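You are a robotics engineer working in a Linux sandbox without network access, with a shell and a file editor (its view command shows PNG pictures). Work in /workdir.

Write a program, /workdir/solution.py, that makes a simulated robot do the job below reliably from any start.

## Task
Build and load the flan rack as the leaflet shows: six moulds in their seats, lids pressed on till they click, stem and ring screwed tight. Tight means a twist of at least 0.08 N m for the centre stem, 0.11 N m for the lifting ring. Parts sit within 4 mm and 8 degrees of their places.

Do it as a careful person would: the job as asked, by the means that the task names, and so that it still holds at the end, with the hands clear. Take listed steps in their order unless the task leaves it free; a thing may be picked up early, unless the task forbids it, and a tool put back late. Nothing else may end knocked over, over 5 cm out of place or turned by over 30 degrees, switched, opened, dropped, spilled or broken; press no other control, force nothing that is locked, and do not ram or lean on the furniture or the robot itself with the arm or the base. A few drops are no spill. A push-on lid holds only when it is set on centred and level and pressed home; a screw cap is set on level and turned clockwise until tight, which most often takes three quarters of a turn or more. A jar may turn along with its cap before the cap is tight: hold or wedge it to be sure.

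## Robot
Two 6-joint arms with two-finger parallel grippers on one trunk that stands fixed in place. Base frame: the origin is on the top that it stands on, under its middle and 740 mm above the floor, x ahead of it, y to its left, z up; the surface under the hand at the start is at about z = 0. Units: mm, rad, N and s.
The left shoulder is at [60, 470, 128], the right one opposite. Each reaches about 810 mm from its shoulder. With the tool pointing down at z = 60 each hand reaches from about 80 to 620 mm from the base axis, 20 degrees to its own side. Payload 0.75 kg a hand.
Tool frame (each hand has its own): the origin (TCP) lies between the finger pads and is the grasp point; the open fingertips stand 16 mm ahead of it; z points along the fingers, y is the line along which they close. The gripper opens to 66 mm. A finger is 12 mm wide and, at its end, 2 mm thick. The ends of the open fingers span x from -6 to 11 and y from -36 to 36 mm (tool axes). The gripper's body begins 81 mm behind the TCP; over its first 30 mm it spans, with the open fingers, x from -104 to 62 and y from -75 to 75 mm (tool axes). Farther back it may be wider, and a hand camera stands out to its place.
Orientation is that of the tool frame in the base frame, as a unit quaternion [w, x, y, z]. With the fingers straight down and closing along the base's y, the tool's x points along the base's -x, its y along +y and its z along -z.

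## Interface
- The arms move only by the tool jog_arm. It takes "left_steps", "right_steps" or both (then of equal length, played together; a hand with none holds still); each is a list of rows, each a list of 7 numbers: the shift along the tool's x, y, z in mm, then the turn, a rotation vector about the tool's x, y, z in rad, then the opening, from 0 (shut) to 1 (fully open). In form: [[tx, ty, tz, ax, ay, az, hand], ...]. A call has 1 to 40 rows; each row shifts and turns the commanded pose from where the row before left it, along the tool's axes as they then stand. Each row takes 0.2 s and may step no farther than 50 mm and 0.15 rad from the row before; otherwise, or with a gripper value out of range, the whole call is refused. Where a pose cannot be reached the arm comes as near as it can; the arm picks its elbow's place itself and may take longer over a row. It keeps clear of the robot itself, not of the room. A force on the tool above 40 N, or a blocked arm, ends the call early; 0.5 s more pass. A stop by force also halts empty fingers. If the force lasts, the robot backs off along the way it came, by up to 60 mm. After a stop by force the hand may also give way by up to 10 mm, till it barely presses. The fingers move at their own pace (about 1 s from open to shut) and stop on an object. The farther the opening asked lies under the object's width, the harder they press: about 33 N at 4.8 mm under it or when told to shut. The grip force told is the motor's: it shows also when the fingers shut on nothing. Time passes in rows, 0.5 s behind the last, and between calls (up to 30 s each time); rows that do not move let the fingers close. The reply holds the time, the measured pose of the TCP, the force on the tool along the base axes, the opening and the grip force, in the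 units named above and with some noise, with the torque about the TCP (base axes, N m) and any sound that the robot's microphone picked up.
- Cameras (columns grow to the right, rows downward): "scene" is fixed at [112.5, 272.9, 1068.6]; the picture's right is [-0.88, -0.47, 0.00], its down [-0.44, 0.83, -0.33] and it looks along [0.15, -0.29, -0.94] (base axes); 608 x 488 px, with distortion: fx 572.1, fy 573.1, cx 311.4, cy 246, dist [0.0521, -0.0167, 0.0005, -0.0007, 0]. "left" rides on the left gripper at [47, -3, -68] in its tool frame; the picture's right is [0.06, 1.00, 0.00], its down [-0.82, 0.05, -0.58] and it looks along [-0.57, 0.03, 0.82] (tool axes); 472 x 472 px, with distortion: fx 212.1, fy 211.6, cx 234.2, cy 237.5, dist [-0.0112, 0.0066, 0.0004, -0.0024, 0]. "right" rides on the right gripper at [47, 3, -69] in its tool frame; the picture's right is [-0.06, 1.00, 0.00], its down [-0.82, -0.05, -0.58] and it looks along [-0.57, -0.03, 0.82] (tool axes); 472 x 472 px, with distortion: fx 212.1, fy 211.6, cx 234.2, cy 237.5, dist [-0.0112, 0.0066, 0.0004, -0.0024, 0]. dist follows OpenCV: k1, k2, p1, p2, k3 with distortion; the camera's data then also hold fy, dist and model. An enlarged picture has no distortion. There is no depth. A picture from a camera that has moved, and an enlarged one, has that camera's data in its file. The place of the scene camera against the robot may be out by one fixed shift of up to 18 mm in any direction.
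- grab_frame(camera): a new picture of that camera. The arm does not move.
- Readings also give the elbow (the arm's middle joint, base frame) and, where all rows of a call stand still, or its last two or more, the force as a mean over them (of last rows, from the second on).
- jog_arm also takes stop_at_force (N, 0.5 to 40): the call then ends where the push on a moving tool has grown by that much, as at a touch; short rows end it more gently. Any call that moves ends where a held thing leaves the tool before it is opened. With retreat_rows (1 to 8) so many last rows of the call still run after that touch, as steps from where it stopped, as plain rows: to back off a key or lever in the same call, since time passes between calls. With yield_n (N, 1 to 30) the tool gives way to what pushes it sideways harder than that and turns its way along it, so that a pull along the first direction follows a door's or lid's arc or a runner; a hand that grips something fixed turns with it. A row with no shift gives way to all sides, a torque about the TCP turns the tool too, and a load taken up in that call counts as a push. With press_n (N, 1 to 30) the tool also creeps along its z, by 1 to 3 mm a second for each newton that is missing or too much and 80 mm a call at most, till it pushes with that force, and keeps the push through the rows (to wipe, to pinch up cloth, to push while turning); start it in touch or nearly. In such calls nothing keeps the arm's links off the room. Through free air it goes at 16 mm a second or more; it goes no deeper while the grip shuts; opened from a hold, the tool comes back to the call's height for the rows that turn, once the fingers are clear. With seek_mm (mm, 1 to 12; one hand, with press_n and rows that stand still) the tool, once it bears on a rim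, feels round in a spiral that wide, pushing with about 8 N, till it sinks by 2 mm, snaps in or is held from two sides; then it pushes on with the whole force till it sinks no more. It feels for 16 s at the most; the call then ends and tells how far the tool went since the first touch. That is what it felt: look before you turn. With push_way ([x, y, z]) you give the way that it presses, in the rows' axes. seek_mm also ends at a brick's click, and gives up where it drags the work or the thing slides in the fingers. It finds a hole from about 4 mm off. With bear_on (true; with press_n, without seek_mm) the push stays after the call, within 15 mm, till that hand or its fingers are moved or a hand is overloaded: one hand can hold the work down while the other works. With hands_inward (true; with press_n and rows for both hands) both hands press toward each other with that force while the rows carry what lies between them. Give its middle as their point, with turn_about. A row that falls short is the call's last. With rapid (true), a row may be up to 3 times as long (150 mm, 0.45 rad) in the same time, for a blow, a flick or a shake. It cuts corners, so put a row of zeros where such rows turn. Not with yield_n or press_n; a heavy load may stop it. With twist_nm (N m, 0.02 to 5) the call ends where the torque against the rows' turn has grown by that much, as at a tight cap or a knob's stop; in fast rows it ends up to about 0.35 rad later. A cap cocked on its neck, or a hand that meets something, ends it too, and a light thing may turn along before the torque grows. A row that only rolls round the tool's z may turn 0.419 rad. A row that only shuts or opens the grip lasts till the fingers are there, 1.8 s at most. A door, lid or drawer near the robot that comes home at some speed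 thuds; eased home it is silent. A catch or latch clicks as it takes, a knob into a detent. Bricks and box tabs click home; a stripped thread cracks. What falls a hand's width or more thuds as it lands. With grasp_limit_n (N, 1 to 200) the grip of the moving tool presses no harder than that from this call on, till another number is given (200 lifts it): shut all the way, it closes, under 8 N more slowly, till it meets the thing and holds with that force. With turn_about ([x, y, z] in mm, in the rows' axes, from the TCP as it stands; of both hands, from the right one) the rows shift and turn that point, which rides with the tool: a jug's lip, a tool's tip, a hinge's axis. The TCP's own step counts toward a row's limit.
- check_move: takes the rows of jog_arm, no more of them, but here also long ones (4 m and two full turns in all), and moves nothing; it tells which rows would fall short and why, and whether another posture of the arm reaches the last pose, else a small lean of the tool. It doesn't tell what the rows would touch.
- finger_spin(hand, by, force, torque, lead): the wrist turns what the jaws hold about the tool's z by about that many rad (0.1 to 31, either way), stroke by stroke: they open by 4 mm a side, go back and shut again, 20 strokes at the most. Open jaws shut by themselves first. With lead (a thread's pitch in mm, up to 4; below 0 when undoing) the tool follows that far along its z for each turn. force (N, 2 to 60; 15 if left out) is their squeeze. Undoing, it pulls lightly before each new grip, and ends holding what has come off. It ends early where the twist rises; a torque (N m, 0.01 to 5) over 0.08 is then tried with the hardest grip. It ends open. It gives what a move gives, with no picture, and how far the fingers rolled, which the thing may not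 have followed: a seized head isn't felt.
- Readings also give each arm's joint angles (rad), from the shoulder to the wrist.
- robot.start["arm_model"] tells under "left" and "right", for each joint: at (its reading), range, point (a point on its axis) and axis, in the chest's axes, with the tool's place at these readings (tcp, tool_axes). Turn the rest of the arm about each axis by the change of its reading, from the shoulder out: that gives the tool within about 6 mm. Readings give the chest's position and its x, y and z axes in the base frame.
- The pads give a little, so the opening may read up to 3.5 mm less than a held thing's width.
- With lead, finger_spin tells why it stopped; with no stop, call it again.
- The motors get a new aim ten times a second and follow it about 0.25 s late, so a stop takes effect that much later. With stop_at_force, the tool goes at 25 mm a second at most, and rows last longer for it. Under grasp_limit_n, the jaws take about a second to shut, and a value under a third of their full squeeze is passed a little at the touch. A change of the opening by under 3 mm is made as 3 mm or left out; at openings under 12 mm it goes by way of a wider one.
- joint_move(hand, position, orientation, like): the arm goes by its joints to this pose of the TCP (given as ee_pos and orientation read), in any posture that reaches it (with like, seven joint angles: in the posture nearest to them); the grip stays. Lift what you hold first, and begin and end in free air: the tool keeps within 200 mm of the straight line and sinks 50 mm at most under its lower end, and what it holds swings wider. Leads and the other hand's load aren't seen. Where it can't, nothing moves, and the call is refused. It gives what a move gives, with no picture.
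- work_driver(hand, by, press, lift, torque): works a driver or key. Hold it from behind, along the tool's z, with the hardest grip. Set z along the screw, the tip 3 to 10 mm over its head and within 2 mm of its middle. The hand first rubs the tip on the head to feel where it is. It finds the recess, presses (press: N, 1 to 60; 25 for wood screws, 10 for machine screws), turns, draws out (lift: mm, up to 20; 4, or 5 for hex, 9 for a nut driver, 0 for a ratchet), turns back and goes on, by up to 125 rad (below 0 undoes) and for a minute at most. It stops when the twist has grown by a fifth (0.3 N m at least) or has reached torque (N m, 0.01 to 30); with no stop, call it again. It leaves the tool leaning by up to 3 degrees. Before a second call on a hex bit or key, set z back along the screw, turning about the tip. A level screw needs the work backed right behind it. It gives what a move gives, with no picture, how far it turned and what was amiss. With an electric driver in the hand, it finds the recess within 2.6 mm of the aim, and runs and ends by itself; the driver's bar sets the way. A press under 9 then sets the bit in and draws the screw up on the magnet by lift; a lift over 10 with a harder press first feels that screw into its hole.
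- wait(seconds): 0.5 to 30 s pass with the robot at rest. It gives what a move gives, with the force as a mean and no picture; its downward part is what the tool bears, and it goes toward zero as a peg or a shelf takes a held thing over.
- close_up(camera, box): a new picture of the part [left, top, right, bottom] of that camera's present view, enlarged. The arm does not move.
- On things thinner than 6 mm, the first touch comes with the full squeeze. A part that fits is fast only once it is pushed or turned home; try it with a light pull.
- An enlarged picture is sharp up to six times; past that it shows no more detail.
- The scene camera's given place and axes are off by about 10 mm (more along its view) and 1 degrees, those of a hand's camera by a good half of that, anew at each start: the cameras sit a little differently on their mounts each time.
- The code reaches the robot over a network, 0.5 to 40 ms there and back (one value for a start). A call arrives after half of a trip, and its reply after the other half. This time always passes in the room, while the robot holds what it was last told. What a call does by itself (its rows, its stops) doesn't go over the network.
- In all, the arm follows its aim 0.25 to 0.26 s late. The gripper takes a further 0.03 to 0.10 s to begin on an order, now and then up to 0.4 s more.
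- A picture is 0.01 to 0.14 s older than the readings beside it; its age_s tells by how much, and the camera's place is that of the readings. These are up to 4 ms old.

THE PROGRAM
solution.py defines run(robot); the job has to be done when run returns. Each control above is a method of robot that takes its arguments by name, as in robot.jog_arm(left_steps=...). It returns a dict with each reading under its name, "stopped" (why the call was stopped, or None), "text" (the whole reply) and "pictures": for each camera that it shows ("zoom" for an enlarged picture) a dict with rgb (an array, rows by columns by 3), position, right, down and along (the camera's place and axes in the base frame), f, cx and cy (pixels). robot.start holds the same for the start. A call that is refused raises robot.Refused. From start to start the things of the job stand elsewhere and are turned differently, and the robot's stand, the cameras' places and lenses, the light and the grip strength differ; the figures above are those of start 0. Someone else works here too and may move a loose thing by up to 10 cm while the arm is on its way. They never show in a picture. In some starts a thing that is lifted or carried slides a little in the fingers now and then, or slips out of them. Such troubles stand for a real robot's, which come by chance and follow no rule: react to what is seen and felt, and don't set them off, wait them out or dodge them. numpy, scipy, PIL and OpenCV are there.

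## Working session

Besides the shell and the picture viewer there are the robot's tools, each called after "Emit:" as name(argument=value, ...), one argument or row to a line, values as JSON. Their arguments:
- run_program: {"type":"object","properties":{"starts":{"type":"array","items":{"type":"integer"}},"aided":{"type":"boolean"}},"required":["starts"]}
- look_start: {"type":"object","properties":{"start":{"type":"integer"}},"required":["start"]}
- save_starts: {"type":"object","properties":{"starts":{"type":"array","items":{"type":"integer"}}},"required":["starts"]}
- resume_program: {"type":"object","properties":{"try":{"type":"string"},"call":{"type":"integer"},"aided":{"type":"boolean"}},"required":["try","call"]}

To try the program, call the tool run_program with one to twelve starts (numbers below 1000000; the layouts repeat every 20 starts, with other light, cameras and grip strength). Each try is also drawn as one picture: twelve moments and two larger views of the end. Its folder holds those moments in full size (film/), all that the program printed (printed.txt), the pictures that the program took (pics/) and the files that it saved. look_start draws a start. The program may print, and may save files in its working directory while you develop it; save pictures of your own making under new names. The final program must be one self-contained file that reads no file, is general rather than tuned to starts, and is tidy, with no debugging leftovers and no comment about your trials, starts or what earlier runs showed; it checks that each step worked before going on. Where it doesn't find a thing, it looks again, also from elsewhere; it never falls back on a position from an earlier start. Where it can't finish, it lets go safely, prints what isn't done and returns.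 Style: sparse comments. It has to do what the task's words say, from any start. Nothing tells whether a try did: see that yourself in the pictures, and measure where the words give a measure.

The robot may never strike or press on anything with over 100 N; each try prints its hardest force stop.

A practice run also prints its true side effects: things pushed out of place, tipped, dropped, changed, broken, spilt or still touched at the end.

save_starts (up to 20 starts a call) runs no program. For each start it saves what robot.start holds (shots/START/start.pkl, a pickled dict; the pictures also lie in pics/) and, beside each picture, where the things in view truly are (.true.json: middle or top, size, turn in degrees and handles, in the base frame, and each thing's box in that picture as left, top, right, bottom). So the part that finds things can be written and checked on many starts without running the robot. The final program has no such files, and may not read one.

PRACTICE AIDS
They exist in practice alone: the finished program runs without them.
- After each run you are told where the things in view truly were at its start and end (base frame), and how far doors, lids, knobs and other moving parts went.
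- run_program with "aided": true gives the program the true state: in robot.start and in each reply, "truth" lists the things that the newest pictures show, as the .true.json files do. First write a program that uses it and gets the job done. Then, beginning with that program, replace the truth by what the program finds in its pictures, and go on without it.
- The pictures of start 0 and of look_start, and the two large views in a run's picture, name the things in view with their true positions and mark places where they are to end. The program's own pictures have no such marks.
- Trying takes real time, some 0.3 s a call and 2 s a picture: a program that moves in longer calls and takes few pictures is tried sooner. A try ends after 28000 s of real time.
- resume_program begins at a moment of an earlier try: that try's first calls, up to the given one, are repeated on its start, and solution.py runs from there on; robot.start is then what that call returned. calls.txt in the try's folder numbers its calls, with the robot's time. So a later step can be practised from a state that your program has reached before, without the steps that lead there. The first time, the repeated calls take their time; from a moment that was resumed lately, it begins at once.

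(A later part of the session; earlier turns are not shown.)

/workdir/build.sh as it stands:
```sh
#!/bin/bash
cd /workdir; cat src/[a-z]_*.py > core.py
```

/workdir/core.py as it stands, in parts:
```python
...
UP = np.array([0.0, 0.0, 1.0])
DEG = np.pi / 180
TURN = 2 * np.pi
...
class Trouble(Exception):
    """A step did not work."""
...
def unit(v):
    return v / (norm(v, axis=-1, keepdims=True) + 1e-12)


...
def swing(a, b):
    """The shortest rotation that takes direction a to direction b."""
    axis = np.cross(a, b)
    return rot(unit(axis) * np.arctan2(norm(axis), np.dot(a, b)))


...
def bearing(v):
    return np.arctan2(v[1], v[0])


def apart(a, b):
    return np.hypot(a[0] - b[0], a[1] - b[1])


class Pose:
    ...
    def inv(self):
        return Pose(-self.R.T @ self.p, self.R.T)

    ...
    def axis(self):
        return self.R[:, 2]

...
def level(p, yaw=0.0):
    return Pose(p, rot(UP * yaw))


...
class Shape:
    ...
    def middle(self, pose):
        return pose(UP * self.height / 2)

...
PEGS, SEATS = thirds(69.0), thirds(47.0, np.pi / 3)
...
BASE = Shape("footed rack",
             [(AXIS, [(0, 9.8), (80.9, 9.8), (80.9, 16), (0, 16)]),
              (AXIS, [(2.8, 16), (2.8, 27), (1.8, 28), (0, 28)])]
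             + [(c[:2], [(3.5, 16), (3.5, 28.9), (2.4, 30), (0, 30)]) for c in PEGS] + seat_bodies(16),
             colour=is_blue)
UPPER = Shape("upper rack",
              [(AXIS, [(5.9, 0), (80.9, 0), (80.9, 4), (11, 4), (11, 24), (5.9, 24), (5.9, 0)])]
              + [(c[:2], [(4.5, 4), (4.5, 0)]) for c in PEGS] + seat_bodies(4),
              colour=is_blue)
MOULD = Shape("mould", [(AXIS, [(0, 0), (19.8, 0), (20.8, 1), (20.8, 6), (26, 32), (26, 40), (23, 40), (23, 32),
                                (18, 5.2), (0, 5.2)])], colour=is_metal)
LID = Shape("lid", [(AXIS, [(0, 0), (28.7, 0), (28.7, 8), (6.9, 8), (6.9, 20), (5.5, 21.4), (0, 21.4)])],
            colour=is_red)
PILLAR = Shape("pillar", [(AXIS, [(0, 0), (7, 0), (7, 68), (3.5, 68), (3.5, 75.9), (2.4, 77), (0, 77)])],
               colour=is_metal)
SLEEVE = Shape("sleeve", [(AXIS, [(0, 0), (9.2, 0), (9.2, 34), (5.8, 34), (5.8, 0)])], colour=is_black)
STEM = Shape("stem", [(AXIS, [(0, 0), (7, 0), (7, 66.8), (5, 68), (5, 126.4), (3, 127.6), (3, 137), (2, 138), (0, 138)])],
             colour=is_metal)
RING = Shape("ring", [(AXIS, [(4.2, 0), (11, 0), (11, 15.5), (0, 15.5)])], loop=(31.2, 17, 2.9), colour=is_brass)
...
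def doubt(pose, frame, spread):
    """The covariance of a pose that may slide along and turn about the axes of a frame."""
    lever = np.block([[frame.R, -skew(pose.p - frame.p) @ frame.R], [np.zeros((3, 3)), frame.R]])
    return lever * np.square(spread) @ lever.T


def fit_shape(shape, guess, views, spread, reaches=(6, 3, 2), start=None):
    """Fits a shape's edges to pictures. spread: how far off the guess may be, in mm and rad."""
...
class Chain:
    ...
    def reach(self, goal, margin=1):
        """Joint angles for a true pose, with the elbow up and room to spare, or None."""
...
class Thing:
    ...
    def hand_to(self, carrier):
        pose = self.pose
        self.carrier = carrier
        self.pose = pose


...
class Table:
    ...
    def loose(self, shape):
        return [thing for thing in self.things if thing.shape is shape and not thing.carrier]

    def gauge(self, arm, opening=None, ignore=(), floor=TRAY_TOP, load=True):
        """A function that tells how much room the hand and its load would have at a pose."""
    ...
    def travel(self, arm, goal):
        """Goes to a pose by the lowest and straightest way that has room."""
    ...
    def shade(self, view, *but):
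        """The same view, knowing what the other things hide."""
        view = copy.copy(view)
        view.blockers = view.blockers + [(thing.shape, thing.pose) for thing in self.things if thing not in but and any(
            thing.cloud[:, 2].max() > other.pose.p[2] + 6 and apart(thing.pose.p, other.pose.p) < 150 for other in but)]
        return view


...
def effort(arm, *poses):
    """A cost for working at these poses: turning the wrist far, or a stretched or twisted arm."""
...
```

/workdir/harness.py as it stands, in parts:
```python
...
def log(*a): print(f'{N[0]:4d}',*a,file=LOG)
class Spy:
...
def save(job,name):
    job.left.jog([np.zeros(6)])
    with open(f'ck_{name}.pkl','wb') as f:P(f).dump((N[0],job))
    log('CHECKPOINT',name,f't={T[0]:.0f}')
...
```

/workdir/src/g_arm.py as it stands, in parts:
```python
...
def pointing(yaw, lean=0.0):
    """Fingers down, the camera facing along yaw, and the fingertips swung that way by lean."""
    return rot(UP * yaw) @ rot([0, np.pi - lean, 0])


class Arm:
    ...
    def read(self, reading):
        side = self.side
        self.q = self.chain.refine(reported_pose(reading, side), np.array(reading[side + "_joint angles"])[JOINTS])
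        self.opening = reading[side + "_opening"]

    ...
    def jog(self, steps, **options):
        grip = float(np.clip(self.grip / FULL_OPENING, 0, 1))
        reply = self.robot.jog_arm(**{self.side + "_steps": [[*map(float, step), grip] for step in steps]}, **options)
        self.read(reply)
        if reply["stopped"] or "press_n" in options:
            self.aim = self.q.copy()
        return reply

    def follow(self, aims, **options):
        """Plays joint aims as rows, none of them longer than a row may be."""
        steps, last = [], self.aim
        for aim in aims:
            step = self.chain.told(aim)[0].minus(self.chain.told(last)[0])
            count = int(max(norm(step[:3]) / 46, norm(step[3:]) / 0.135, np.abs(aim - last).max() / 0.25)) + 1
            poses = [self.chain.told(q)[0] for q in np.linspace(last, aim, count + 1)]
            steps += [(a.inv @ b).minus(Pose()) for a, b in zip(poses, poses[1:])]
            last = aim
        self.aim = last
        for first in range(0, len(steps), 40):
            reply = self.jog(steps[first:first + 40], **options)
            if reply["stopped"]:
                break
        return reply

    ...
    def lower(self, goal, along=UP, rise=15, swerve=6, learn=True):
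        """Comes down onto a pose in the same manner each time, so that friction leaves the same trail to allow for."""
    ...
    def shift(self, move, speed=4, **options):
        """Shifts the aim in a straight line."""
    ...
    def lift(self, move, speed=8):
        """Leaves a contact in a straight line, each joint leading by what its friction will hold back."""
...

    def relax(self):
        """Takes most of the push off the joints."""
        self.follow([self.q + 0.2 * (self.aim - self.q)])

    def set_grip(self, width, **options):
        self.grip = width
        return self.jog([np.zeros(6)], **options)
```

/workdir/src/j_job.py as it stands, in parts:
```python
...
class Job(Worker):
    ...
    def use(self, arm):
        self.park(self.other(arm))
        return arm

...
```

```bash
cd /workdir; python3 - <<'E'
p='src/g_arm.py';s=open(p).read()
s=s.replace('''if reply["stopped"] or "press_n" in options:''','''if reply["stopped"]:''')
s=s.replace('''    def relax(self):''','''    def roll(self, angle, step, **options):
        """Turns the last joint alone."""
        count = int(abs(angle) / step) + 1
        self.aim = self.aim + [0, 0, 0, 0, 0, angle]
        return self.jog([[0, 0, 0, 0, 0, angle / count]] * count, **options)

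    def relax(self):''')
open(p,'w').write(s)
p='src/j_job.py';s=open(p).read()
s+='''
    def fetch(self, arm, shape, **options):
        thing = min(self.loose(shape), key=lambda thing: apart(thing.pose.p, self.base.pose.p))
        self.pick(self.use(arm), thing, **options)
        return thing

    def fit_stem(self):
        arm = self.right
        stem = self.fetch(arm, STEM)
        self.place(arm, self.base, Pose(20 * UP), 8)
        self.leave(arm, self.base, Pose(20 * UP))
        self.screw(arm, stem, 0.08, YAWS)

    def load_mould(self, rack, k):
        seat = Pose(SEATS[k] + (16 if rack is self.base else 4) * UP)
        self.fetch(self.left, MOULD, leans=(12, 20, 30))
        self.place(self.left, rack, seat, 5)
        return self.leave(self.left, rack, seat)

    def press_lid(self, mould):
        arm, seat = self.right, Pose(LID_SEAT * UP)
        self.fetch(arm, LID, leans=(0, 10, 20, 30) if mould.carrier is self.base else (10, 20, 30))
        self.place(arm, mould, seat + 3 * UP, 3)
        self.press(arm)
        return self.leave(arm, mould, seat)

    def stand_pillar(self, k):
        seat = Pose(PEGS[k] + 16 * UP)
        self.fetch(self.left, PILLAR)
        self.place(self.left, self.base, seat, 14)
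        return self.leave(self.left, self.base, seat)

    def fit_upper(self):
        arm, seat = self.use(self.right), Pose(84 * UP)
        self.view_rack(arm)
        self.fetch(arm, UPPER)
        self.place(arm, self.base, seat, 70, yaws=np.arange(3) * TURN / 3)
        self.upper = self.leave(arm, self.base, seat)

    def fit_sleeve(self):
        arm, seat = self.right, Pose(24 * UP)
        self.fetch(arm, SLEEVE)
        self.place(arm, self.upper, seat, 46)
        return self.leave(arm, self.upper, seat)

    def fit_ring(self):
        arm, seat = self.right, Pose(62 * UP)
        ring = self.fetch(arm, RING)
        self.place(arm, self.upper, seat, 8)
        self.leave(arm, self.upper, seat)
        self.screw(arm, ring, 0.11, (0, np.pi))
'''
open(p,'w').write(s)
E
cat > src/i_hands.py <<'E'


# ---------------------------------------------------------------- picking and placing

PAD = np.array([2.5, 0, 10])  # where the fingers bear on a part
ON_AXIS = np.array([0.5, 0, 10])  # the same for a part that the wrist is to turn
# For each part: the height at which the pads take it, its width there, and the opening to come with.
GRIPS = {BASE: (23.5, 5.6, 24), UPPER: (15.5, 22, 42), MOULD: (34, 52, 66), LID: (16, 14, 36),
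         PILLAR: (57, 14, 36), STEM: (60, 14, 34), SLEEVE: (24, 18.4, 38), RING: (8, 22, 44)}
YAWS = np.arange(0, 360, 15) * DEG
ROLL_END = 2.8
LID_SEAT = 34.0


def crowding(gap):
    return 0.1 * (18 - min(gap, 18)) ** 2


class Worker(Table):
    base = upper = None

    def refit(self, thing, views, spread, least=0.25, reaches=(10, 5, 3, 2)):
        """Updates a standing thing from pictures; False if it isn't there."""
        pose = thing.pose
        views = [self.shade(view, thing) for view in views]
        fit = fit_shape(thing.shape, pose, views, doubt(pose, Pose(thing.shape.middle(pose)), spread), reaches)
        if fit.score > least and fit.count > 25:
            thing.pose = fit.pose
        return fit.score > least and fit.count > 25

    def refit_held(self, arm, view):
        """Updates how the held part sits in the fingers; False if it has gone."""
        thing, fits = arm.held, []
        view = self.shade(view, thing)
        for spread, reaches in (([1, 0.3, 1, 0.01, 0.025, 0.02], (6, 3, 2)), ([4, 0.5, 5, 0.02, 0.15, 0.05], (24, 12, 6, 3, 2))):
            spread = doubt(thing.pose, arm.pose @ Pose(PAD), spread)
            fits.append(fit_shape(thing.shape, thing.pose, [view], spread, reaches))
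        fit = fits[1] if fits[1].score > fits[0].score + 0.04 else fits[0]
        if fit.score > 0.2:
            thing.pose = fit.pose
        return fit.score > 0.2

    def holds(self, arm):
        return abs(arm.opening - GRIPS[arm.held.shape][1] + 1.5) < 4

    def check_held(self, arm, view=None):
        if not self.holds(arm) or not self.refit_held(arm, view or arm.look(arm.held.cloud)):
            raise Trouble(f"the {arm.held.shape.name} left the fingers")

    def check_rack(self, view):
        """Updates the whole rack from a picture of its top tier."""
        top = self.upper or self.base
        local = top.local
        if not self.refit(top, [view], [2.5, 2.5, 1.5, 0.012, 0.012, 0.025], reaches=(14, 7, 4, 2)):
            raise Trouble("the rack is not where it was")
        if top.carrier:
            self.base.pose, top.local = top.pose @ local.inv, local

    def view_rack(self, arm):
        """Looks at the rack from straight over it."""
        centre = self.base.pose.p
        self.travel(arm, Pose(centre + 175 * UP, pointing(bearing(centre - arm.chain.shoulder))))
        self.check_rack(arm.look(self.base.cloud))

    def grasp_pose(self, thing, yaw, lean, pad=PAD):
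        R = pointing(0, lean)
        return thing.pose @ level(UP * GRIPS[thing.shape][0], yaw) @ Pose(-R @ pad, R)

    def holds_on(self, thing, leans):
        """The ways (yaw, lean) to take a thing as it stands or lies."""
        if thing.pose.tilt < 45 * DEG:
            return list(itertools.product(YAWS, np.array(leans) * DEG))
        flat = bearing(thing.pose.R.T @ UP)
        ways = itertools.product((flat, flat + np.pi), np.r_[-75:-45:5, 50:80:5] * DEG)
        return [way for way in ways if self.grasp_pose(thing, *way).axis[2] < -np.cos(38 * DEG)]

    def pick(self, arm, thing, leans=(0, 10, 20, 30)):
        """Takes a thing, after a close look at it, and lifts it a little."""
        opening = GRIPS[thing.shape][2]
        room = self.gauge(arm, opening, ignore=[thing], floor=-30)

        def cost(way):
            poses = [self.grasp_pose(thing, *way) + height * UP for height in (0, 20, 45)]
            return effort(arm, *poses[::2]) + 30 * abs(way[1]) + crowding(min(map(room, poses)))

        way = min(self.holds_on(thing, leans), key=cost)
        arm.grip = opening
        self.travel(arm, self.grasp_pose(thing, *way) + 45 * UP)
        tip = 0.02 if thing.shape in (PILLAR, STEM, BASE) and thing.pose.tilt < 0.1 else 0.08
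        for height, slack in ((22, 5), (0, 2)):
            if not self.refit(thing, [arm.look(thing.cloud)], [slack, slack, 2, tip, tip, 0.05], reaches=(4 * slack, 8, 4, 2)):
                raise Trouble(f"the {thing.shape.name} is not where it was")
            goal = self.grasp_pose(thing, *way)
            arm.lower(goal + height * UP, rise=22, swerve=3)
        self.shut_on(arm, thing, goal)
        arm.held = thing
        thing.hand_to(arm)
        # The fingers centre the part and square it to their faces.
        centre = thing.local(UP * GRIPS[thing.shape][0]) * [1, 0, 1]
        R = swing(thing.local.axis, unit(thing.local.axis * [1, 0, 1])) @ thing.local.R
        thing.local = Pose(centre - R[:, 2] * GRIPS[thing.shape][0], R)
        arm.lift(30 * UP)
        self.check_held(arm)

    def shut_on(self, arm, thing, goal):
        for _ in range(3):
            if (np.abs(goal.inv(arm.pose(PAD)) - PAD) < [1.2, 1.5, 2]).all():
                break
            arm.lower(goal, swerve=3)
        arm.relax()
        arm.set_grip(0)
        if abs(arm.opening - GRIPS[thing.shape][1] + 1.5) > 4:
            raise Trouble(f"the fingers missed the {thing.shape.name}")

    def place(self, arm, support, seat, depth, yaws=YAWS):
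        """Sets the held part on a seat of the support, into which it sinks by depth."""
        thing = arm.held
        room = self.gauge(arm, GRIPS[thing.shape][2], floor=0, load=False)

        def tool(yaw, height):
            return support.pose @ seat @ level(height * UP, yaw) @ thing.local.inv

        def cost(yaw):
            poses = [tool(yaw, height) for height in (0, depth + 8, depth + 22)]
            return effort(arm, *poses) + crowding(min(map(room, poses)))

        def look():
            view = arm.look(np.vstack([(self.upper or self.base).cloud, thing.cloud]))
            self.check_held(arm, view)
            if thing.shape is not UPPER:
                self.check_rack(view)

        yaw = min(yaws, key=cost)
        outward = (support.pose(seat.p) - self.base.pose.p) * [0.6, 0.6, 0]
        self.travel(arm, tool(yaw, depth + 22) + outward * bool(self.upper))
        look()
        arm.lower(tool(yaw, depth + 9))
        for _ in range(5):
            look()
            arm.lower(tool(yaw, depth + 5))
            look()
            arm.lower(tool(yaw, depth - 6), rise=24, learn=False)
            if (support.pose @ seat).inv(thing.pose.p)[2] < depth - 2.5 or thing.shape is LID:
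                arm.shift(max(depth - 3, 0) * -UP)
                return
            arm.lift(14 * UP)
        raise Trouble(f"the {thing.shape.name} doesn't go into its place")

    def press(self, arm):
        """Pushes down, a little harder each time, till it clicks."""
        for _ in range(10):
            reply = arm.shift(-3 * UP, speed=1.5)
            log("press", reply[arm.side + "_ft_force"], arm.pose.p)
            if "click" in reply["text"] or reply["stopped"] or reply[arm.side + "_ft_force"][2] > 33:
                return

    def release(self, arm, carrier):
        thing = arm.held
        arm.relax()
        thing.hand_to(carrier)
        arm.held = None
        arm.set_grip(GRIPS[thing.shape][2])

    def leave(self, arm, support, seat):
        """Lets go, backs off and sees that the part sits in its place."""
        thing = arm.held
        self.release(arm, support)
        arm.lift(30 * unit(UP - arm.pose.axis))
        view = arm.look(np.vstack([(self.upper or self.base).cloud, thing.cloud]))
        if thing.shape is not UPPER:
            self.check_rack(view)
        if not self.refit(thing, [view], [1.5, 1.5, 2.5, 0.03, 0.03, 0.02]):
            raise Trouble(f"the {thing.shape.name} is not in its place")
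        log("seated", thing.shape.name, thing.local.p - seat.p, thing.local.tilt / DEG)
        return thing

    def regrip(self, arm, thing, yaws):
        """Takes a screwed part anew, with the wrist wound back."""
        arm.grip = GRIPS[thing.shape][2]
        options = [(arm.chain.reach(self.grasp_pose(thing, yaw, 0, ON_AXIS)), yaw) for yaw in yaws]
        yaw = min((q[5], yaw) for q, yaw in options if q is not None and q[5] > -ROLL_END)[1]
        above = self.grasp_pose(thing, yaw, 0, ON_AXIS) + 18 * UP
        if apart(arm.pose.p, above.p) < 8 and arm.pose.axis[2] < -0.995:
            arm.lift((above.p - arm.pose.p)[2] * UP)
            arm.roll(arm.chain.reach(above, margin=0)[5] - arm.aim[5], 0.35)
        else:
            self.travel(arm, above)
        view = arm.look()
        self.check_rack(view)
        self.refit(thing, [view], [0.5, 0.5, 2, 0.01, 0.01, 0.1])
        log("screwed", thing.local.p)
        goal = self.grasp_pose(thing, yaw, 0, ON_AXIS)
        arm.lower(goal, swerve=3)
        self.shut_on(arm, thing, goal)
        arm.shift(-4 * UP)

    def screw(self, arm, thing, twist, yaws):
        """Turns a part clockwise, stroke by stroke, till it takes that twist; the fingers slip before it can strip."""
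        snug = tight = False
        for _ in range(18):
            self.regrip(arm, thing, yaws)
            start = arm.q[5]
            if snug:
                snug = tight = bool(arm.roll(0.9, 0.03, twist_nm=twist + 0.01)["stopped"])
            else:
                snug = bool(arm.roll(ROLL_END - arm.aim[5], 0.16, twist_nm=0.06)["stopped"])
            if tight:
                arm.roll(0.4, 0.04)
            thing.local = thing.local @ level(0 * UP, start - arm.q[5])
            arm.relax()
            arm.set_grip(GRIPS[thing.shape][2])
            if tight:
                arm.lift(40 * UP)
                return
        raise Trouble(f"the {thing.shape.name} doesn't get tight")
E
sed -i 's/^LAST=\[\]/core.log=log\nLAST=[]/' harness.py; sed -i 's/        self.base = self.upper = None\n//' src/j_job.py
cat >> harness.py <<'E'
def steps(job):
    S=[('prepare',job.prepare),('centre',job.centre_base),('stem',job.fit_stem)]
    def M(r,k): job.__dict__.setdefault('moulds',[]).append(job.load_mould(r,k))
    S+=[(f'mould{k}',lambda k=k:M(job.base,k)) for k in range(3)]+[(f'lid{k}',lambda k=k:job.press_lid(job.moulds[k])) for k in range(3)]
    S+=[(f'pillar{k}',lambda k=k:job.stand_pillar(k)) for k in range(3)]+[('upper',job.fit_upper),('sleeve',job.fit_sleeve),('ring',job.fit_ring)]
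    S+=[(f'mould{k+3}',lambda k=k:M(job.upper,k)) for k in range(3)]+[(f'lid{k}',lambda k=k:job.press_lid(job.moulds[k])) for k in range(3,6)]
    return S
def play(job,after=None,until=None):
    S=steps(job);names=[n for n,_ in S]
    for n,f in S[names.index(after)+1 if after else 0:names.index(until)+1 if until else None]:
        f();save(job,n)
E
./build.sh; cat > solution.py <<'E'
import sys; sys.path.insert(0,'/workdir')
from harness import *
@guarded
def run(robot):
    play(Job(Spy(robot)),None,'pillar2')
E
```

```text
(no output)
```

Emit:
run_program(
  starts=[0,1,5],
)

```text
start 0: the program ran to its end; ended at 459 s after 272 calls; force stops 0; side effects: fl mould0 is still touched; picture: runs/019_start0/film.png
truly, at the start (base frame, mm): footed flan rack middle [307.0, 53.0, 15.0], turned 88.0 degrees; pillar middle [285.0, 190.0, 47.0], turned -90.0 degrees; pillar middle [375.0, 190.0, 47.0], turned -90.0 degrees; pillar middle [465.0, 190.0, 47.0], turned -90.0 degrees; upper flan rack middle [402.0, -151.0, 20.0], turned -96.0 degrees; flan mould middle [280.0, 365.0, 28.0], turned -90.0 degrees; flan mould middle [264.0, 267.0, 28.0], turned 45.0 degrees; flan mould middle [375.0, 365.0, 28.0], turned -90.0 degrees; flan mould middle [375.0, 277.0, 28.0], turned -90.0 degrees; flan mould middle [470.0, 365.0, 28.0], turned -90.0 degrees; flan mould middle [470.0, 277.0, 28.0], turned -90.0 degrees; stem sleeve middle [374.0, -266.0, 25.0], turned -169.0 degrees; mould lid middle [302.0, -377.0, 19.0], turned -87.0 degrees; mould lid middle [306.0, -467.0, 19.0], turned -87.0 degrees; mould lid middle [381.0, -329.0, 19.0], turned 86.0 degrees; mould lid middle [401.0, -463.0, 19.0], turned -87.0 degrees
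truly, at the end (base frame, mm): footed flan rack middle [174.0, -43.0, 15.0], turned 89.0 degrees; pillar middle [285.0, 190.0, 47.0], turned -90.0 degrees; pillar middle [375.0, 190.0, 47.0], turned -90.0 degrees; pillar middle [465.0, 190.0, 47.0], turned -90.0 degrees; upper flan rack middle [402.0, -151.0, 20.0], turned -96.0 degrees; flan mould middle [222.0, -46.0, 55.0], turned 15.0 degrees; flan mould middle [152.0, -3.0, 36.0], turned 15.0 degrees; flan mould middle [375.0, 365.0, 28.0], turned -90.0 degrees; flan mould middle [151.0, -83.0, 36.0], turned -60.0 degrees; flan mould middle [470.0, 365.0, 28.0], turned -90.0 degrees; flan mould middle [470.0, 277.0, 28.0], turned -90.0 degrees; stem sleeve middle [374.0, -266.0, 25.0], turned -169.0 degrees; mould lid middle [302.0, -377.0, 19.0], turned -87.0 degrees; mould lid middle [306.0, -467.0, 19.0], turned -87.0 degrees; mould lid middle [381.0, -329.0, 19.0], turned 86.0 degrees; mould lid middle [401.0, -463.0, 19.0], turned -87.0 degrees
.load_mould(r,k))
                                                            ~~~~~~~~~~~~~~^^^^^
  File "/workdir/core.py", line 1340, in load_mould
    self.place(self.left, rack, seat, 5)
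    ~~~~~~~~~~^^^^^^^^^^^^^^^^^^^^^^^^^^
  File "/workdir/core.py", line 1142, in place
    raise Trouble(f"the {thing.shape.name} doesn't go into its place")
core.Trouble: the mould doesn't go into its place

start 1: the program ran to its end; ended at 638 s after 395 calls; force stops 0; side effects: none; picture: runs/019_start1/film.png
truly, at the start (base frame, mm): footed flan rack middle [228.0, 24.0, 15.0], turned 170.0 degrees; pillar middle [225.0, 228.0, 47.0], turned -91.0 degrees; pillar middle [315.0, 228.0, 47.0], turned -91.0 degrees; pillar middle [405.0, 227.0, 47.0], turned -91.0 degrees; upper flan rack middle [424.0, -6.0, 20.0], turned -90.0 degrees; flan mould middle [222.0, 403.0, 28.0], turned -91.0 degrees; flan mould middle [221.0, 315.0, 28.0], turned -91.0 degrees; flan mould middle [317.0, 403.0, 28.0], turned -91.0 degrees; flan mould middle [316.0, 315.0, 28.0], turned -91.0 degrees; flan mould middle [412.0, 402.0, 28.0], turned -91.0 degrees; flan mould middle [411.0, 314.0, 28.0], turned -91.0 degrees; stem sleeve middle [315.0, -195.0, 9.0], turned 171.0 degrees; mould lid middle [253.0, -325.0, 19.0], turned -95.0 degrees; mould lid middle [246.0, -415.0, 19.0], turned -95.0 degrees; mould lid middle [348.0, -333.0, 19.0], turned -95.0 degrees; mould lid middle [340.0, -422.0, 19.0], turned -95.0 degrees
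truly, at the end (base frame, mm): footed flan rack middle [216.0, 4.0, 15.0], turned -151.0 degrees; pillar middle [233.0, 176.0, 10.0], turned 28.0 degrees; pillar middle [251.0, 64.0, 55.0], turned -63.0 degrees; pillar middle [147.0, 5.0, 55.0], turned -138.0 degrees; upper flan rack middle [424.0, -6.0, 20.0], turned -90.0 degrees; flan mould middle [222.0, 403.0, 28.0], turned -91.0 degrees; flan mould middle [192.0, 46.0, 36.0], turned -126.0 degrees; flan mould middle [317.0, 403.0, 28.0], turned -91.0 degrees; flan mould middle [192.0, -36.0, 36.0], turned -4.0 degrees; flan mould middle [412.0, 402.0, 28.0], turned -91.0 degrees; flan mould middle [264.0, 3.0, 36.0], turned -1.0 degrees; stem sleeve middle [315.0, -195.0, 9.0], turned 171.0 degrees; mould lid middle [192.0, 50.0, 64.0], turned -15.0 degrees; mould lid middle [246.0, -415.0, 19.0], turned -95.0 degrees; mould lid middle [192.0, -36.0, 62.0], turned -53.0 degrees; mould lid middle [340.0, -422.0, 19.0], turned -95.0 degrees
re.py", line 1352, in stand_pillar
    self.fetch(self.left, PILLAR)
    ~~~~~~~~~~^^^^^^^^^^^^^^^^^^^
  File "/workdir/core.py", line 1327, in fetch
    self.pick(self.use(arm), thing, **options)
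    ~~~~~~~~~^^^^^^^^^^^^^^^^^^^^^^^^^^^^^^^^^
  File "/workdir/core.py", line 1087, in pick
    raise Trouble(f"the {thing.shape.name} is not where it was")
core.Trouble: the pillar is not where it was

start 5: the program ran to its end; ended at 641 s after 400 calls; force stops 0; side effects: none; picture: runs/019_start5/film.png
truly, at the start (base frame, mm): footed flan rack middle [225.0, 83.0, 15.0], turned -177.0 degrees; pillar middle [230.0, 277.0, 47.0], turned -92.0 degrees; pillar middle [320.0, 275.0, 47.0], turned -92.0 degrees; pillar middle [410.0, 272.0, 47.0], turned -92.0 degrees; upper flan rack middle [415.0, 7.0, 20.0], turned -93.0 degrees; flan mould middle [230.0, 452.0, 28.0], turned -92.0 degrees; flan mould middle [227.0, 364.0, 28.0], turned -92.0 degrees; flan mould middle [325.0, 450.0, 28.0], turned -92.0 degrees; flan mould middle [322.0, 362.0, 28.0], turned -92.0 degrees; flan mould middle [420.0, 447.0, 28.0], turned -92.0 degrees; flan mould middle [417.0, 359.0, 28.0], turned -92.0 degrees; stem sleeve middle [299.0, -191.0, 25.0], turned -117.0 degrees; mould lid middle [230.0, -278.0, 19.0], turned -86.0 degrees; mould lid middle [235.0, -368.0, 19.0], turned -86.0 degrees; mould lid middle [324.0, -272.0, 19.0], turned -86.0 degrees; mould lid middle [401.0, -360.0, 19.0], turned -87.0 degrees
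truly, at the end (base frame, mm): footed flan rack middle [206.0, -5.0, 15.0], turned -151.0 degrees; pillar middle [244.0, 226.0, 11.0], turned 179.0 degrees; pillar middle [242.0, 54.0, 55.0], turned 147.0 degrees; pillar middle [137.0, -4.0, 55.0], turned -137.0 degrees; upper flan rack middle [415.0, 7.0, 20.0], turned -93.0 degrees; flan mould middle [230.0, 452.0, 28.0], turned -92.0 degrees; flan mould middle [325.0, 450.0, 28.0], turned -92.0 degrees; flan mould middle [181.0, -44.0, 36.0], turned -32.0 degrees; flan mould middle [420.0, 447.0, 28.0], turned -92.0 degrees; flan mould middle [253.0, -5.0, 36.0], turned -3.0 degrees; stem sleeve middle [300.0, -191.0, 25.0], turned -117.0 degrees; mould lid middle [183.0, 37.0, 62.0], turned -13.0 degrees; mould lid middle [235.0, -368.0, 19.0], turned -86.0 degrees; mould lid middle [181.0, -44.0, 62.0], turned -55.0 degrees; mould lid middle [401.0, -360.0, 19.0], turned -87.0 degrees; mould lid middle [253.0, -5.0, 62.0], turned 44.0 degrees
',job.fit_sleeve),('ring',job.fit_ring)]
                                 ~~~~~~~~~~~~~~~~^^^
  File "/workdir/core.py", line 1352, in stand_pillar
    self.fetch(self.left, PILLAR)
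    ~~~~~~~~~~^^^^^^^^^^^^^^^^^^^
  File "/workdir/core.py", line 1326, in fetch
    thing = min(self.loose(shape), key=lambda thing: apart(thing.pose.p, self.base.pose.p))
ValueError: min() iterable argument is empty
```

```bash
cd /workdir; cat > lg.sh <<'E'
#!/bin/bash
# run from to [grep -v pattern]
awk -v a=$2 -v b=$3 '$1+0>=a && $1+0<=b' runs/$1*/log.txt | grep -Ev "${4:-zzzz}" | sed -E 's/ trail .*//; s/\[ +/[/g; s/ +/ /g; s/footed rack/base/' | cut -c1-${W:-170}
E
chmod +x lg.sh; grep -E 'CHECK|seated' runs/019_start0/log.txt | tr '\n' ';'; echo; ./lg.sh 019_start0 72 90;  ./lg.sh 019_start0 185 262 
```

```text
  72 CHECKPOINT prepare t=95;  90 CHECKPOINT centre t=123; 112 seated stem [-0.3 -0.0 -1.1] 0.2690905802207558; 189 CHECKPOINT stem t=316; 211 seated mould [-0.5 -0.5  0.8] 0.10271037014144135; 212 CHECKPOINT mould0 t=354; 233 seated mould [-0.1 -0.5  0.9] 0.09437714286500923; 234 CHECKPOINT mould1 t=390;
 72 CHECKPOINT prepare t=95
 73 travel right [240.0 -340.0 215.0] t180.0 y0 miss [-1.9 -1.6 -2.9] room 30 t=96
 74 travel left [311.1 58.2 78.5] t180.0 y-90 miss [2.3 4.4 -1.1] room 25 t=100
 75 refit base True 0.52/316 [308.5 58.4 1.1] t0.4 y59 moved [-0.2 0.8 1.1] [-0.3 0.3 -0.1]
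 76 lower left [311.1 59.2 56.6] miss [3.9 0.3 3.8] [0.0 -0.9 -0.0]
 77 refit base True 0.50/284 [308.4 58.3 0.9] t0.4 y59 moved [-0.1 -0.1 -0.2] [-0.1 -0.1 -0.0]
 78 lower left [311.0 59.2 34.3] miss [0.0 -0.1 0.2] [-0.3 0.1 0.3]
 81 lift left [0.0 0.0 30.0] miss [-2.4 6.7 -19.5]
 82 held base True ['0.55/525', '0.55/525'] pad [3.8 -0.0 9.7] axis [0.2 0.1] moved [0.0 -0.1 -0.1] open 5.2
 83 travel left [178.7 -39.0 65.1] t179.8 y-38 miss [0.0 -1.0 3.5] room 23 t=113
 84 lower left [178.7 -39.0 39.1] miss [-1.3 0.4 -0.1] [0.4 -0.3 -0.5]
 85 lower left [178.7 -39.0 31.1] miss [1.5 -0.1 3.5] [-0.3 -0.1 -0.1]
 88 lift left [0.0 0.0 60.0] miss [2.4 -0.3 5.4]
 89 refit base True 0.52/623 [176.7 -39.9 0.9] t0.4 y60 moved [-0.0 0.3 -0.6] [-0.1 0.5 0.0]
 90 CHECKPOINT centre t=123
 188 lift right [0.0 0.0 40.0] miss [0.3 -0.3 0.2]
 189 CHECKPOINT stem t=316
 190 travel right [240.0 -340.0 215.0] t180.0 y0 miss [2.4 2.8 -0.1] room 30 t=326
 191 travel left [262.2 271.8 96.3] t167.8 y-21 miss [1.2 0.3 7.2] room 30 t=328
 192 refit mould True 0.54/433 [261.8 271.5 8.8] t0.2 y-0 moved [-0.1 0.2 1.8] [0.5 -0.2 0.0]
 193 lower left [262.0 271.6 75.1] miss [-0.9 -0.3 2.5] [-1.5 -0.1 0.1]
 194 refit mould True 0.56/432 [261.8 271.6 8.9] t0.2 y-0 moved [-0.0 0.1 0.1] [-0.0 0.0 -0.0]
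 195 lower left [262.0 271.7 53.2] miss [0.3 -0.3 0.3] [-0.2 0.2 0.2]
 198 lift left [0.0 0.0 30.0] miss [-1.9 0.5 3.1]
 199 held mould True ['0.57/421', '0.57/421'] pad [4.7 0.0 10.4] axis [-12.2 -0.4] moved [0.6 0.3 -0.0] open 51.4
 200 travel left [154.2 0.4 88.1] t167.8 y-49 miss [3.6 3.9 3.9] room 16 t=341
 201 held mould True ['0.51/421', '0.52/420'] pad [4.8 -0.0 10.4] axis [-12.3 -0.3] moved [0.1 -0.1 -0.0] open 51.4
 201 refit base True 0.50/346 [176.9 -40.7 1.3] t0.2 y60 moved [0.7 -2.3 1.4] [-0.2 -0.2 -1.0]
 202 lower left [155.3 -1.4 76.3] miss [0.0 0.8 -1.9] [0.6 -0.9 0.3]
 203 held mould True ['0.53/421', '0.54/421'] pad [4.8 0.0 10.3] axis [-12.2 -0.4] moved [-0.0 0.0 -0.1] open 51.4
 203 refit base True 0.47/369 [176.8 -40.4 1.1] t0.3 y60 moved [-0.1 0.4 -0.3] [0.0 0.2 0.0]
 204 lower left [155.4 -1.1 72.1] miss [0.1 -0.2 -0.7] [-0.2 0.1 0.3]
 205 held mould True ['0.55/422', '0.55/422'] pad [4.8 -0.0 10.3] axis [-12.2 -0.4] moved [-0.0 0.0 0.0] open 51.4
 205 refit base True 0.50/384 [176.9 -40.5 1.3] t0.2 y60 moved [0.1 -0.1 0.2] [-0.0 -0.2 -0.0]
 206 lower left [155.4 -1.2 61.3] miss [-0.2 -0.2 1.7] [0.0 -0.0 -0.1]
 210 lift left [-2.3 2.5 29.8] miss [-0.6 2.7 -0.3]
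 211 refit base True 0.48/579 [177.0 -40.5 1.6] t0.3 y60 moved [0.0 -0.0 0.3] [-0.0 0.1 -0.1]
 211 refit mould True 0.55/422 [153.9 -0.3 18.3] t0.3 y-30 moved [0.2 -0.3 -0.0] [0.0 0.3 -0.0]
 211 seated mould [-0.5 -0.5 0.8] 0.10271037014144135
 212 CHECKPOINT mould0 t=354
 213 travel left [373.5 283.6 96.5] t168.2 y-9 miss [-1.3 -3.4 4.8] room 30 t=358
 214 refit mould True 0.54/432 [372.4 283.3 9.1] t0.2 y-0 moved [-0.5 0.5 1.8] [0.8 -0.4 -0.0]
 215 lower left [372.7 283.4 75.4] miss [-0.8 -0.9 -1.9] [-0.5 0.7 -0.6]
 216 refit mould True 0.57/433 [372.4 283.1 8.7] t0.2 y-0 moved [-0.0 -0.2 -0.4] [-0.1 0.0 -0.0]
 217 lower left [372.7 283.2 53.0] miss [-0.3 -0.5 0.3] [-0.1 -0.0 -0.2]
 220 lift left [0.0 0.0 30.0] miss [-4.1 -0.3 -0.3]
 221 held mould True ['0.49/423', '0.49/423'] pad [2.4 0.0 9.8] axis [-12.0 -0.2] moved [0.1 0.1 -0.4] open 51.4
 222 travel left [153.6 -80.6 88.9] t168.1 y26 miss [-1.4 0.3 0.8] room 14 t=377
 223 held mould True ['0.56/423', '0.56/423'] pad [2.4 -0.0 9.7] axis [-12.0 -0.2] moved [0.0 -0.0 -0.0] open 51.4
 223 refit base True 0.43/341 [176.9 -40.8 1.5] t0.5 y60 moved [-0.1 -0.3 -0.1] [-0.2 -0.2 -0.0]
 224 lower left [153.3 -80.6 75.8] miss [1.4 0.8 -1.9] [0.6 -1.5 0.2]
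 225 held mould True ['0.56/423', '0.56/423'] pad [2.4 -0.0 9.7] axis [-12.1 -0.2] moved [0.1 0.0 -0.1] open 51.4
 225 refit base True 0.43/358 [176.7 -40.3 1.6] t0.3 y60 moved [-0.3 0.5 0.1] [0.3 0.4 0.0]
 226 lower left [153.6 -80.4 71.8] miss [-1.1 0.3 -4.0] [0.3 -0.2 -0.1]
 227 held mould True ['0.58/423', '0.58/423'] pad [2.4 -0.0 9.6] axis [-12.0 -0.2] moved [-0.0 -0.0 -0.0] open 51.4
 227 refit base True 0.45/407 [176.6 -40.5 1.5] t0.3 y60 moved [-0.0 -0.2 -0.1] [-0.0 -0.2 0.0]
 228 lower left [153.4 -80.7 60.7] miss [-0.3 -0.8 1.6] [-0.3 -0.2 0.1]
 232 lift left [-3.0 -1.4 29.8] miss [0.1 1.3 -3.4]
 233 refit base True 0.44/531 [177.0 -40.4 1.4] t0.3 y60 moved [0.3 0.1 -0.2] [-0.1 -0.1 -0.1]
 233 refit mould True 0.56/419 [153.7 -81.3 18.5] t0.3 y30 moved [0.4 0.7 0.2] [0.4 0.4 0.0]
 233 seated mould [-0.1 -0.5 0.9] 0.09437714286500923
 234 CHECKPOINT mould1 t=390
 235 travel left [276.9 370.5 96.5] t167.7 y71 miss [1.1 -3.9 3.1] room 30 t=398
 236 refit mould True 0.48/435 [276.1 369.8 8.9] t0.2 y-0 moved [-1.0 -0.6 1.7] [-0.3 0.3 0.0]
 237 lower left [276.0 370.1 75.2] miss [1.3 -2.6 3.6] [-1.4 -0.2 1.1]
 238 refit mould True 0.53/431 [276.2 369.5 8.7] t0.1 y-0 moved [0.2 -0.2 -0.2] [0.0 0.1 0.0]
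 239 lower left [276.2 369.9 53.0] miss [0.7 0.7 -0.1] [-0.2 -0.2 0.3]
 242 lift left [0.0 0.0 30.0] miss [-0.6 0.1 1.2]
 243 held mould True ['0.49/410', '0.49/410'] pad [2.9 0.0 9.9] axis [-11.7 -0.5] moved [0.5 0.3 0.0] open 49.8
 245 travel left [223.1 -40.1 88.7] t168.3 y179 miss [7.8 1.6 -10.1] room 11 t=424
 246 held mould True ['0.57/409', '0.57/409'] pad [2.9 -0.0 9.9] axis [-11.6 -0.4] moved [0.0 -0.2 0.0] open 49.7
 246 refit base True 0.45/220 [176.5 -40.9 1.0] t0.4 y60 moved [-0.5 -0.5 -0.4] [0.1 -0.3 0.1]
 247 lower left [222.2 -40.8 75.5] miss [1.4 2.6 -8.9] [1.9 -0.2 0.2]
 248 held mould True ['0.54/410', '0.54/410'] pad [2.9 -0.0 9.9] axis [-11.4 -0.4] moved [-0.2 0.0 0.1] open 49.7
 248 refit base True 0.47/243 [176.4 -40.8 1.2] t0.4 y60 moved [-0.1 0.1 0.2] [-0.1 0.1 -0.0]
 249 lower left [222.2 -40.5 71.7] miss [0.4 0.6 -5.9] [0.8 -0.0 0.2]
 250 held mould True ['0.56/409', '0.56/409'] pad [2.9 -0.0 9.9] axis [-11.4 -0.4] moved [-0.0 0.0 0.0] open 49.7
 250 refit base True 0.48/249 [176.5 -40.9 1.3] t0.5 y60 moved [0.1 -0.1 0.1] [-0.0 0.0 0.0]
 251 lower left [222.3 -40.6 60.8] miss [0.5 -0.4 4.2] [-0.6 -0.1 -0.0]
 252 lift left [0.0 0.0 14.0] miss [1.9 1.4 -4.6]
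 253 held mould True ['0.55/409', '0.55/409'] pad [2.9 -0.0 9.9] axis [-11.6 -0.4] moved [0.2 -0.0 -0.1] open 49.7
 253 refit base True 0.47/250 [176.6 -40.7 1.5] t0.4 y60 moved [0.1 0.1 0.2] [0.1 -0.1 -0.0]
 254 lower left [222.3 -40.6 72.0] miss [1.0 -0.3 2.3] [-0.6 0.1 -0.1]
 255 held mould True ['0.54/410', '0.54/410'] pad [2.9 -0.0 9.9] axis [-11.5 -0.5] moved [-0.1 0.0 0.0] open 49.7
 255 refit base True 0.47/254 [176.6 -40.9 1.4] t0.5 y60 moved [-0.0 -0.2 -0.1] [-0.0 -0.0 0.0]
 256 lower left [222.4 -40.8 60.9] miss [-0.6 -1.1 6.8] [-0.7 -0.4 -0.1]
 257 lift left [0.0 0.0 14.0] miss [2.2 1.2 -1.4]
 258 held mould True ['0.56/410', '0.56/410'] pad [2.9 -0.0 9.9] axis [-11.6 -0.3] moved [0.1 -0.1 -0.0] open 49.7
 258 refit base True 0.48/258 [176.7 -40.7 1.4] t0.5 y60 moved [0.1 0.3 0.1] [0.0 -0.0 0.0]
 259 lower left [222.4 -40.4 72.0] miss [-0.8 -0.2 1.7] [-0.1 -0.1 0.1]
 260 held mould True ['0.54/410', '0.54/410'] pad [2.9 -0.0 9.9] axis [-11.5 -0.4] moved [-0.0 0.0 0.0] open 49.7
 260 refit base True 0.47/256 [176.5 -41.0 1.1] t0.5 y60 moved [-0.3 -0.3 -0.3] [-0.1 0.1 -0.0]
 261 lower left [222.3 -40.7 60.7] miss [-0.2 -0.9 4.8] [-0.5 -0.3 0.1]
 262 lift left [0.0 0.0 14.0] miss [3.2 -0.8 1.9]
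```

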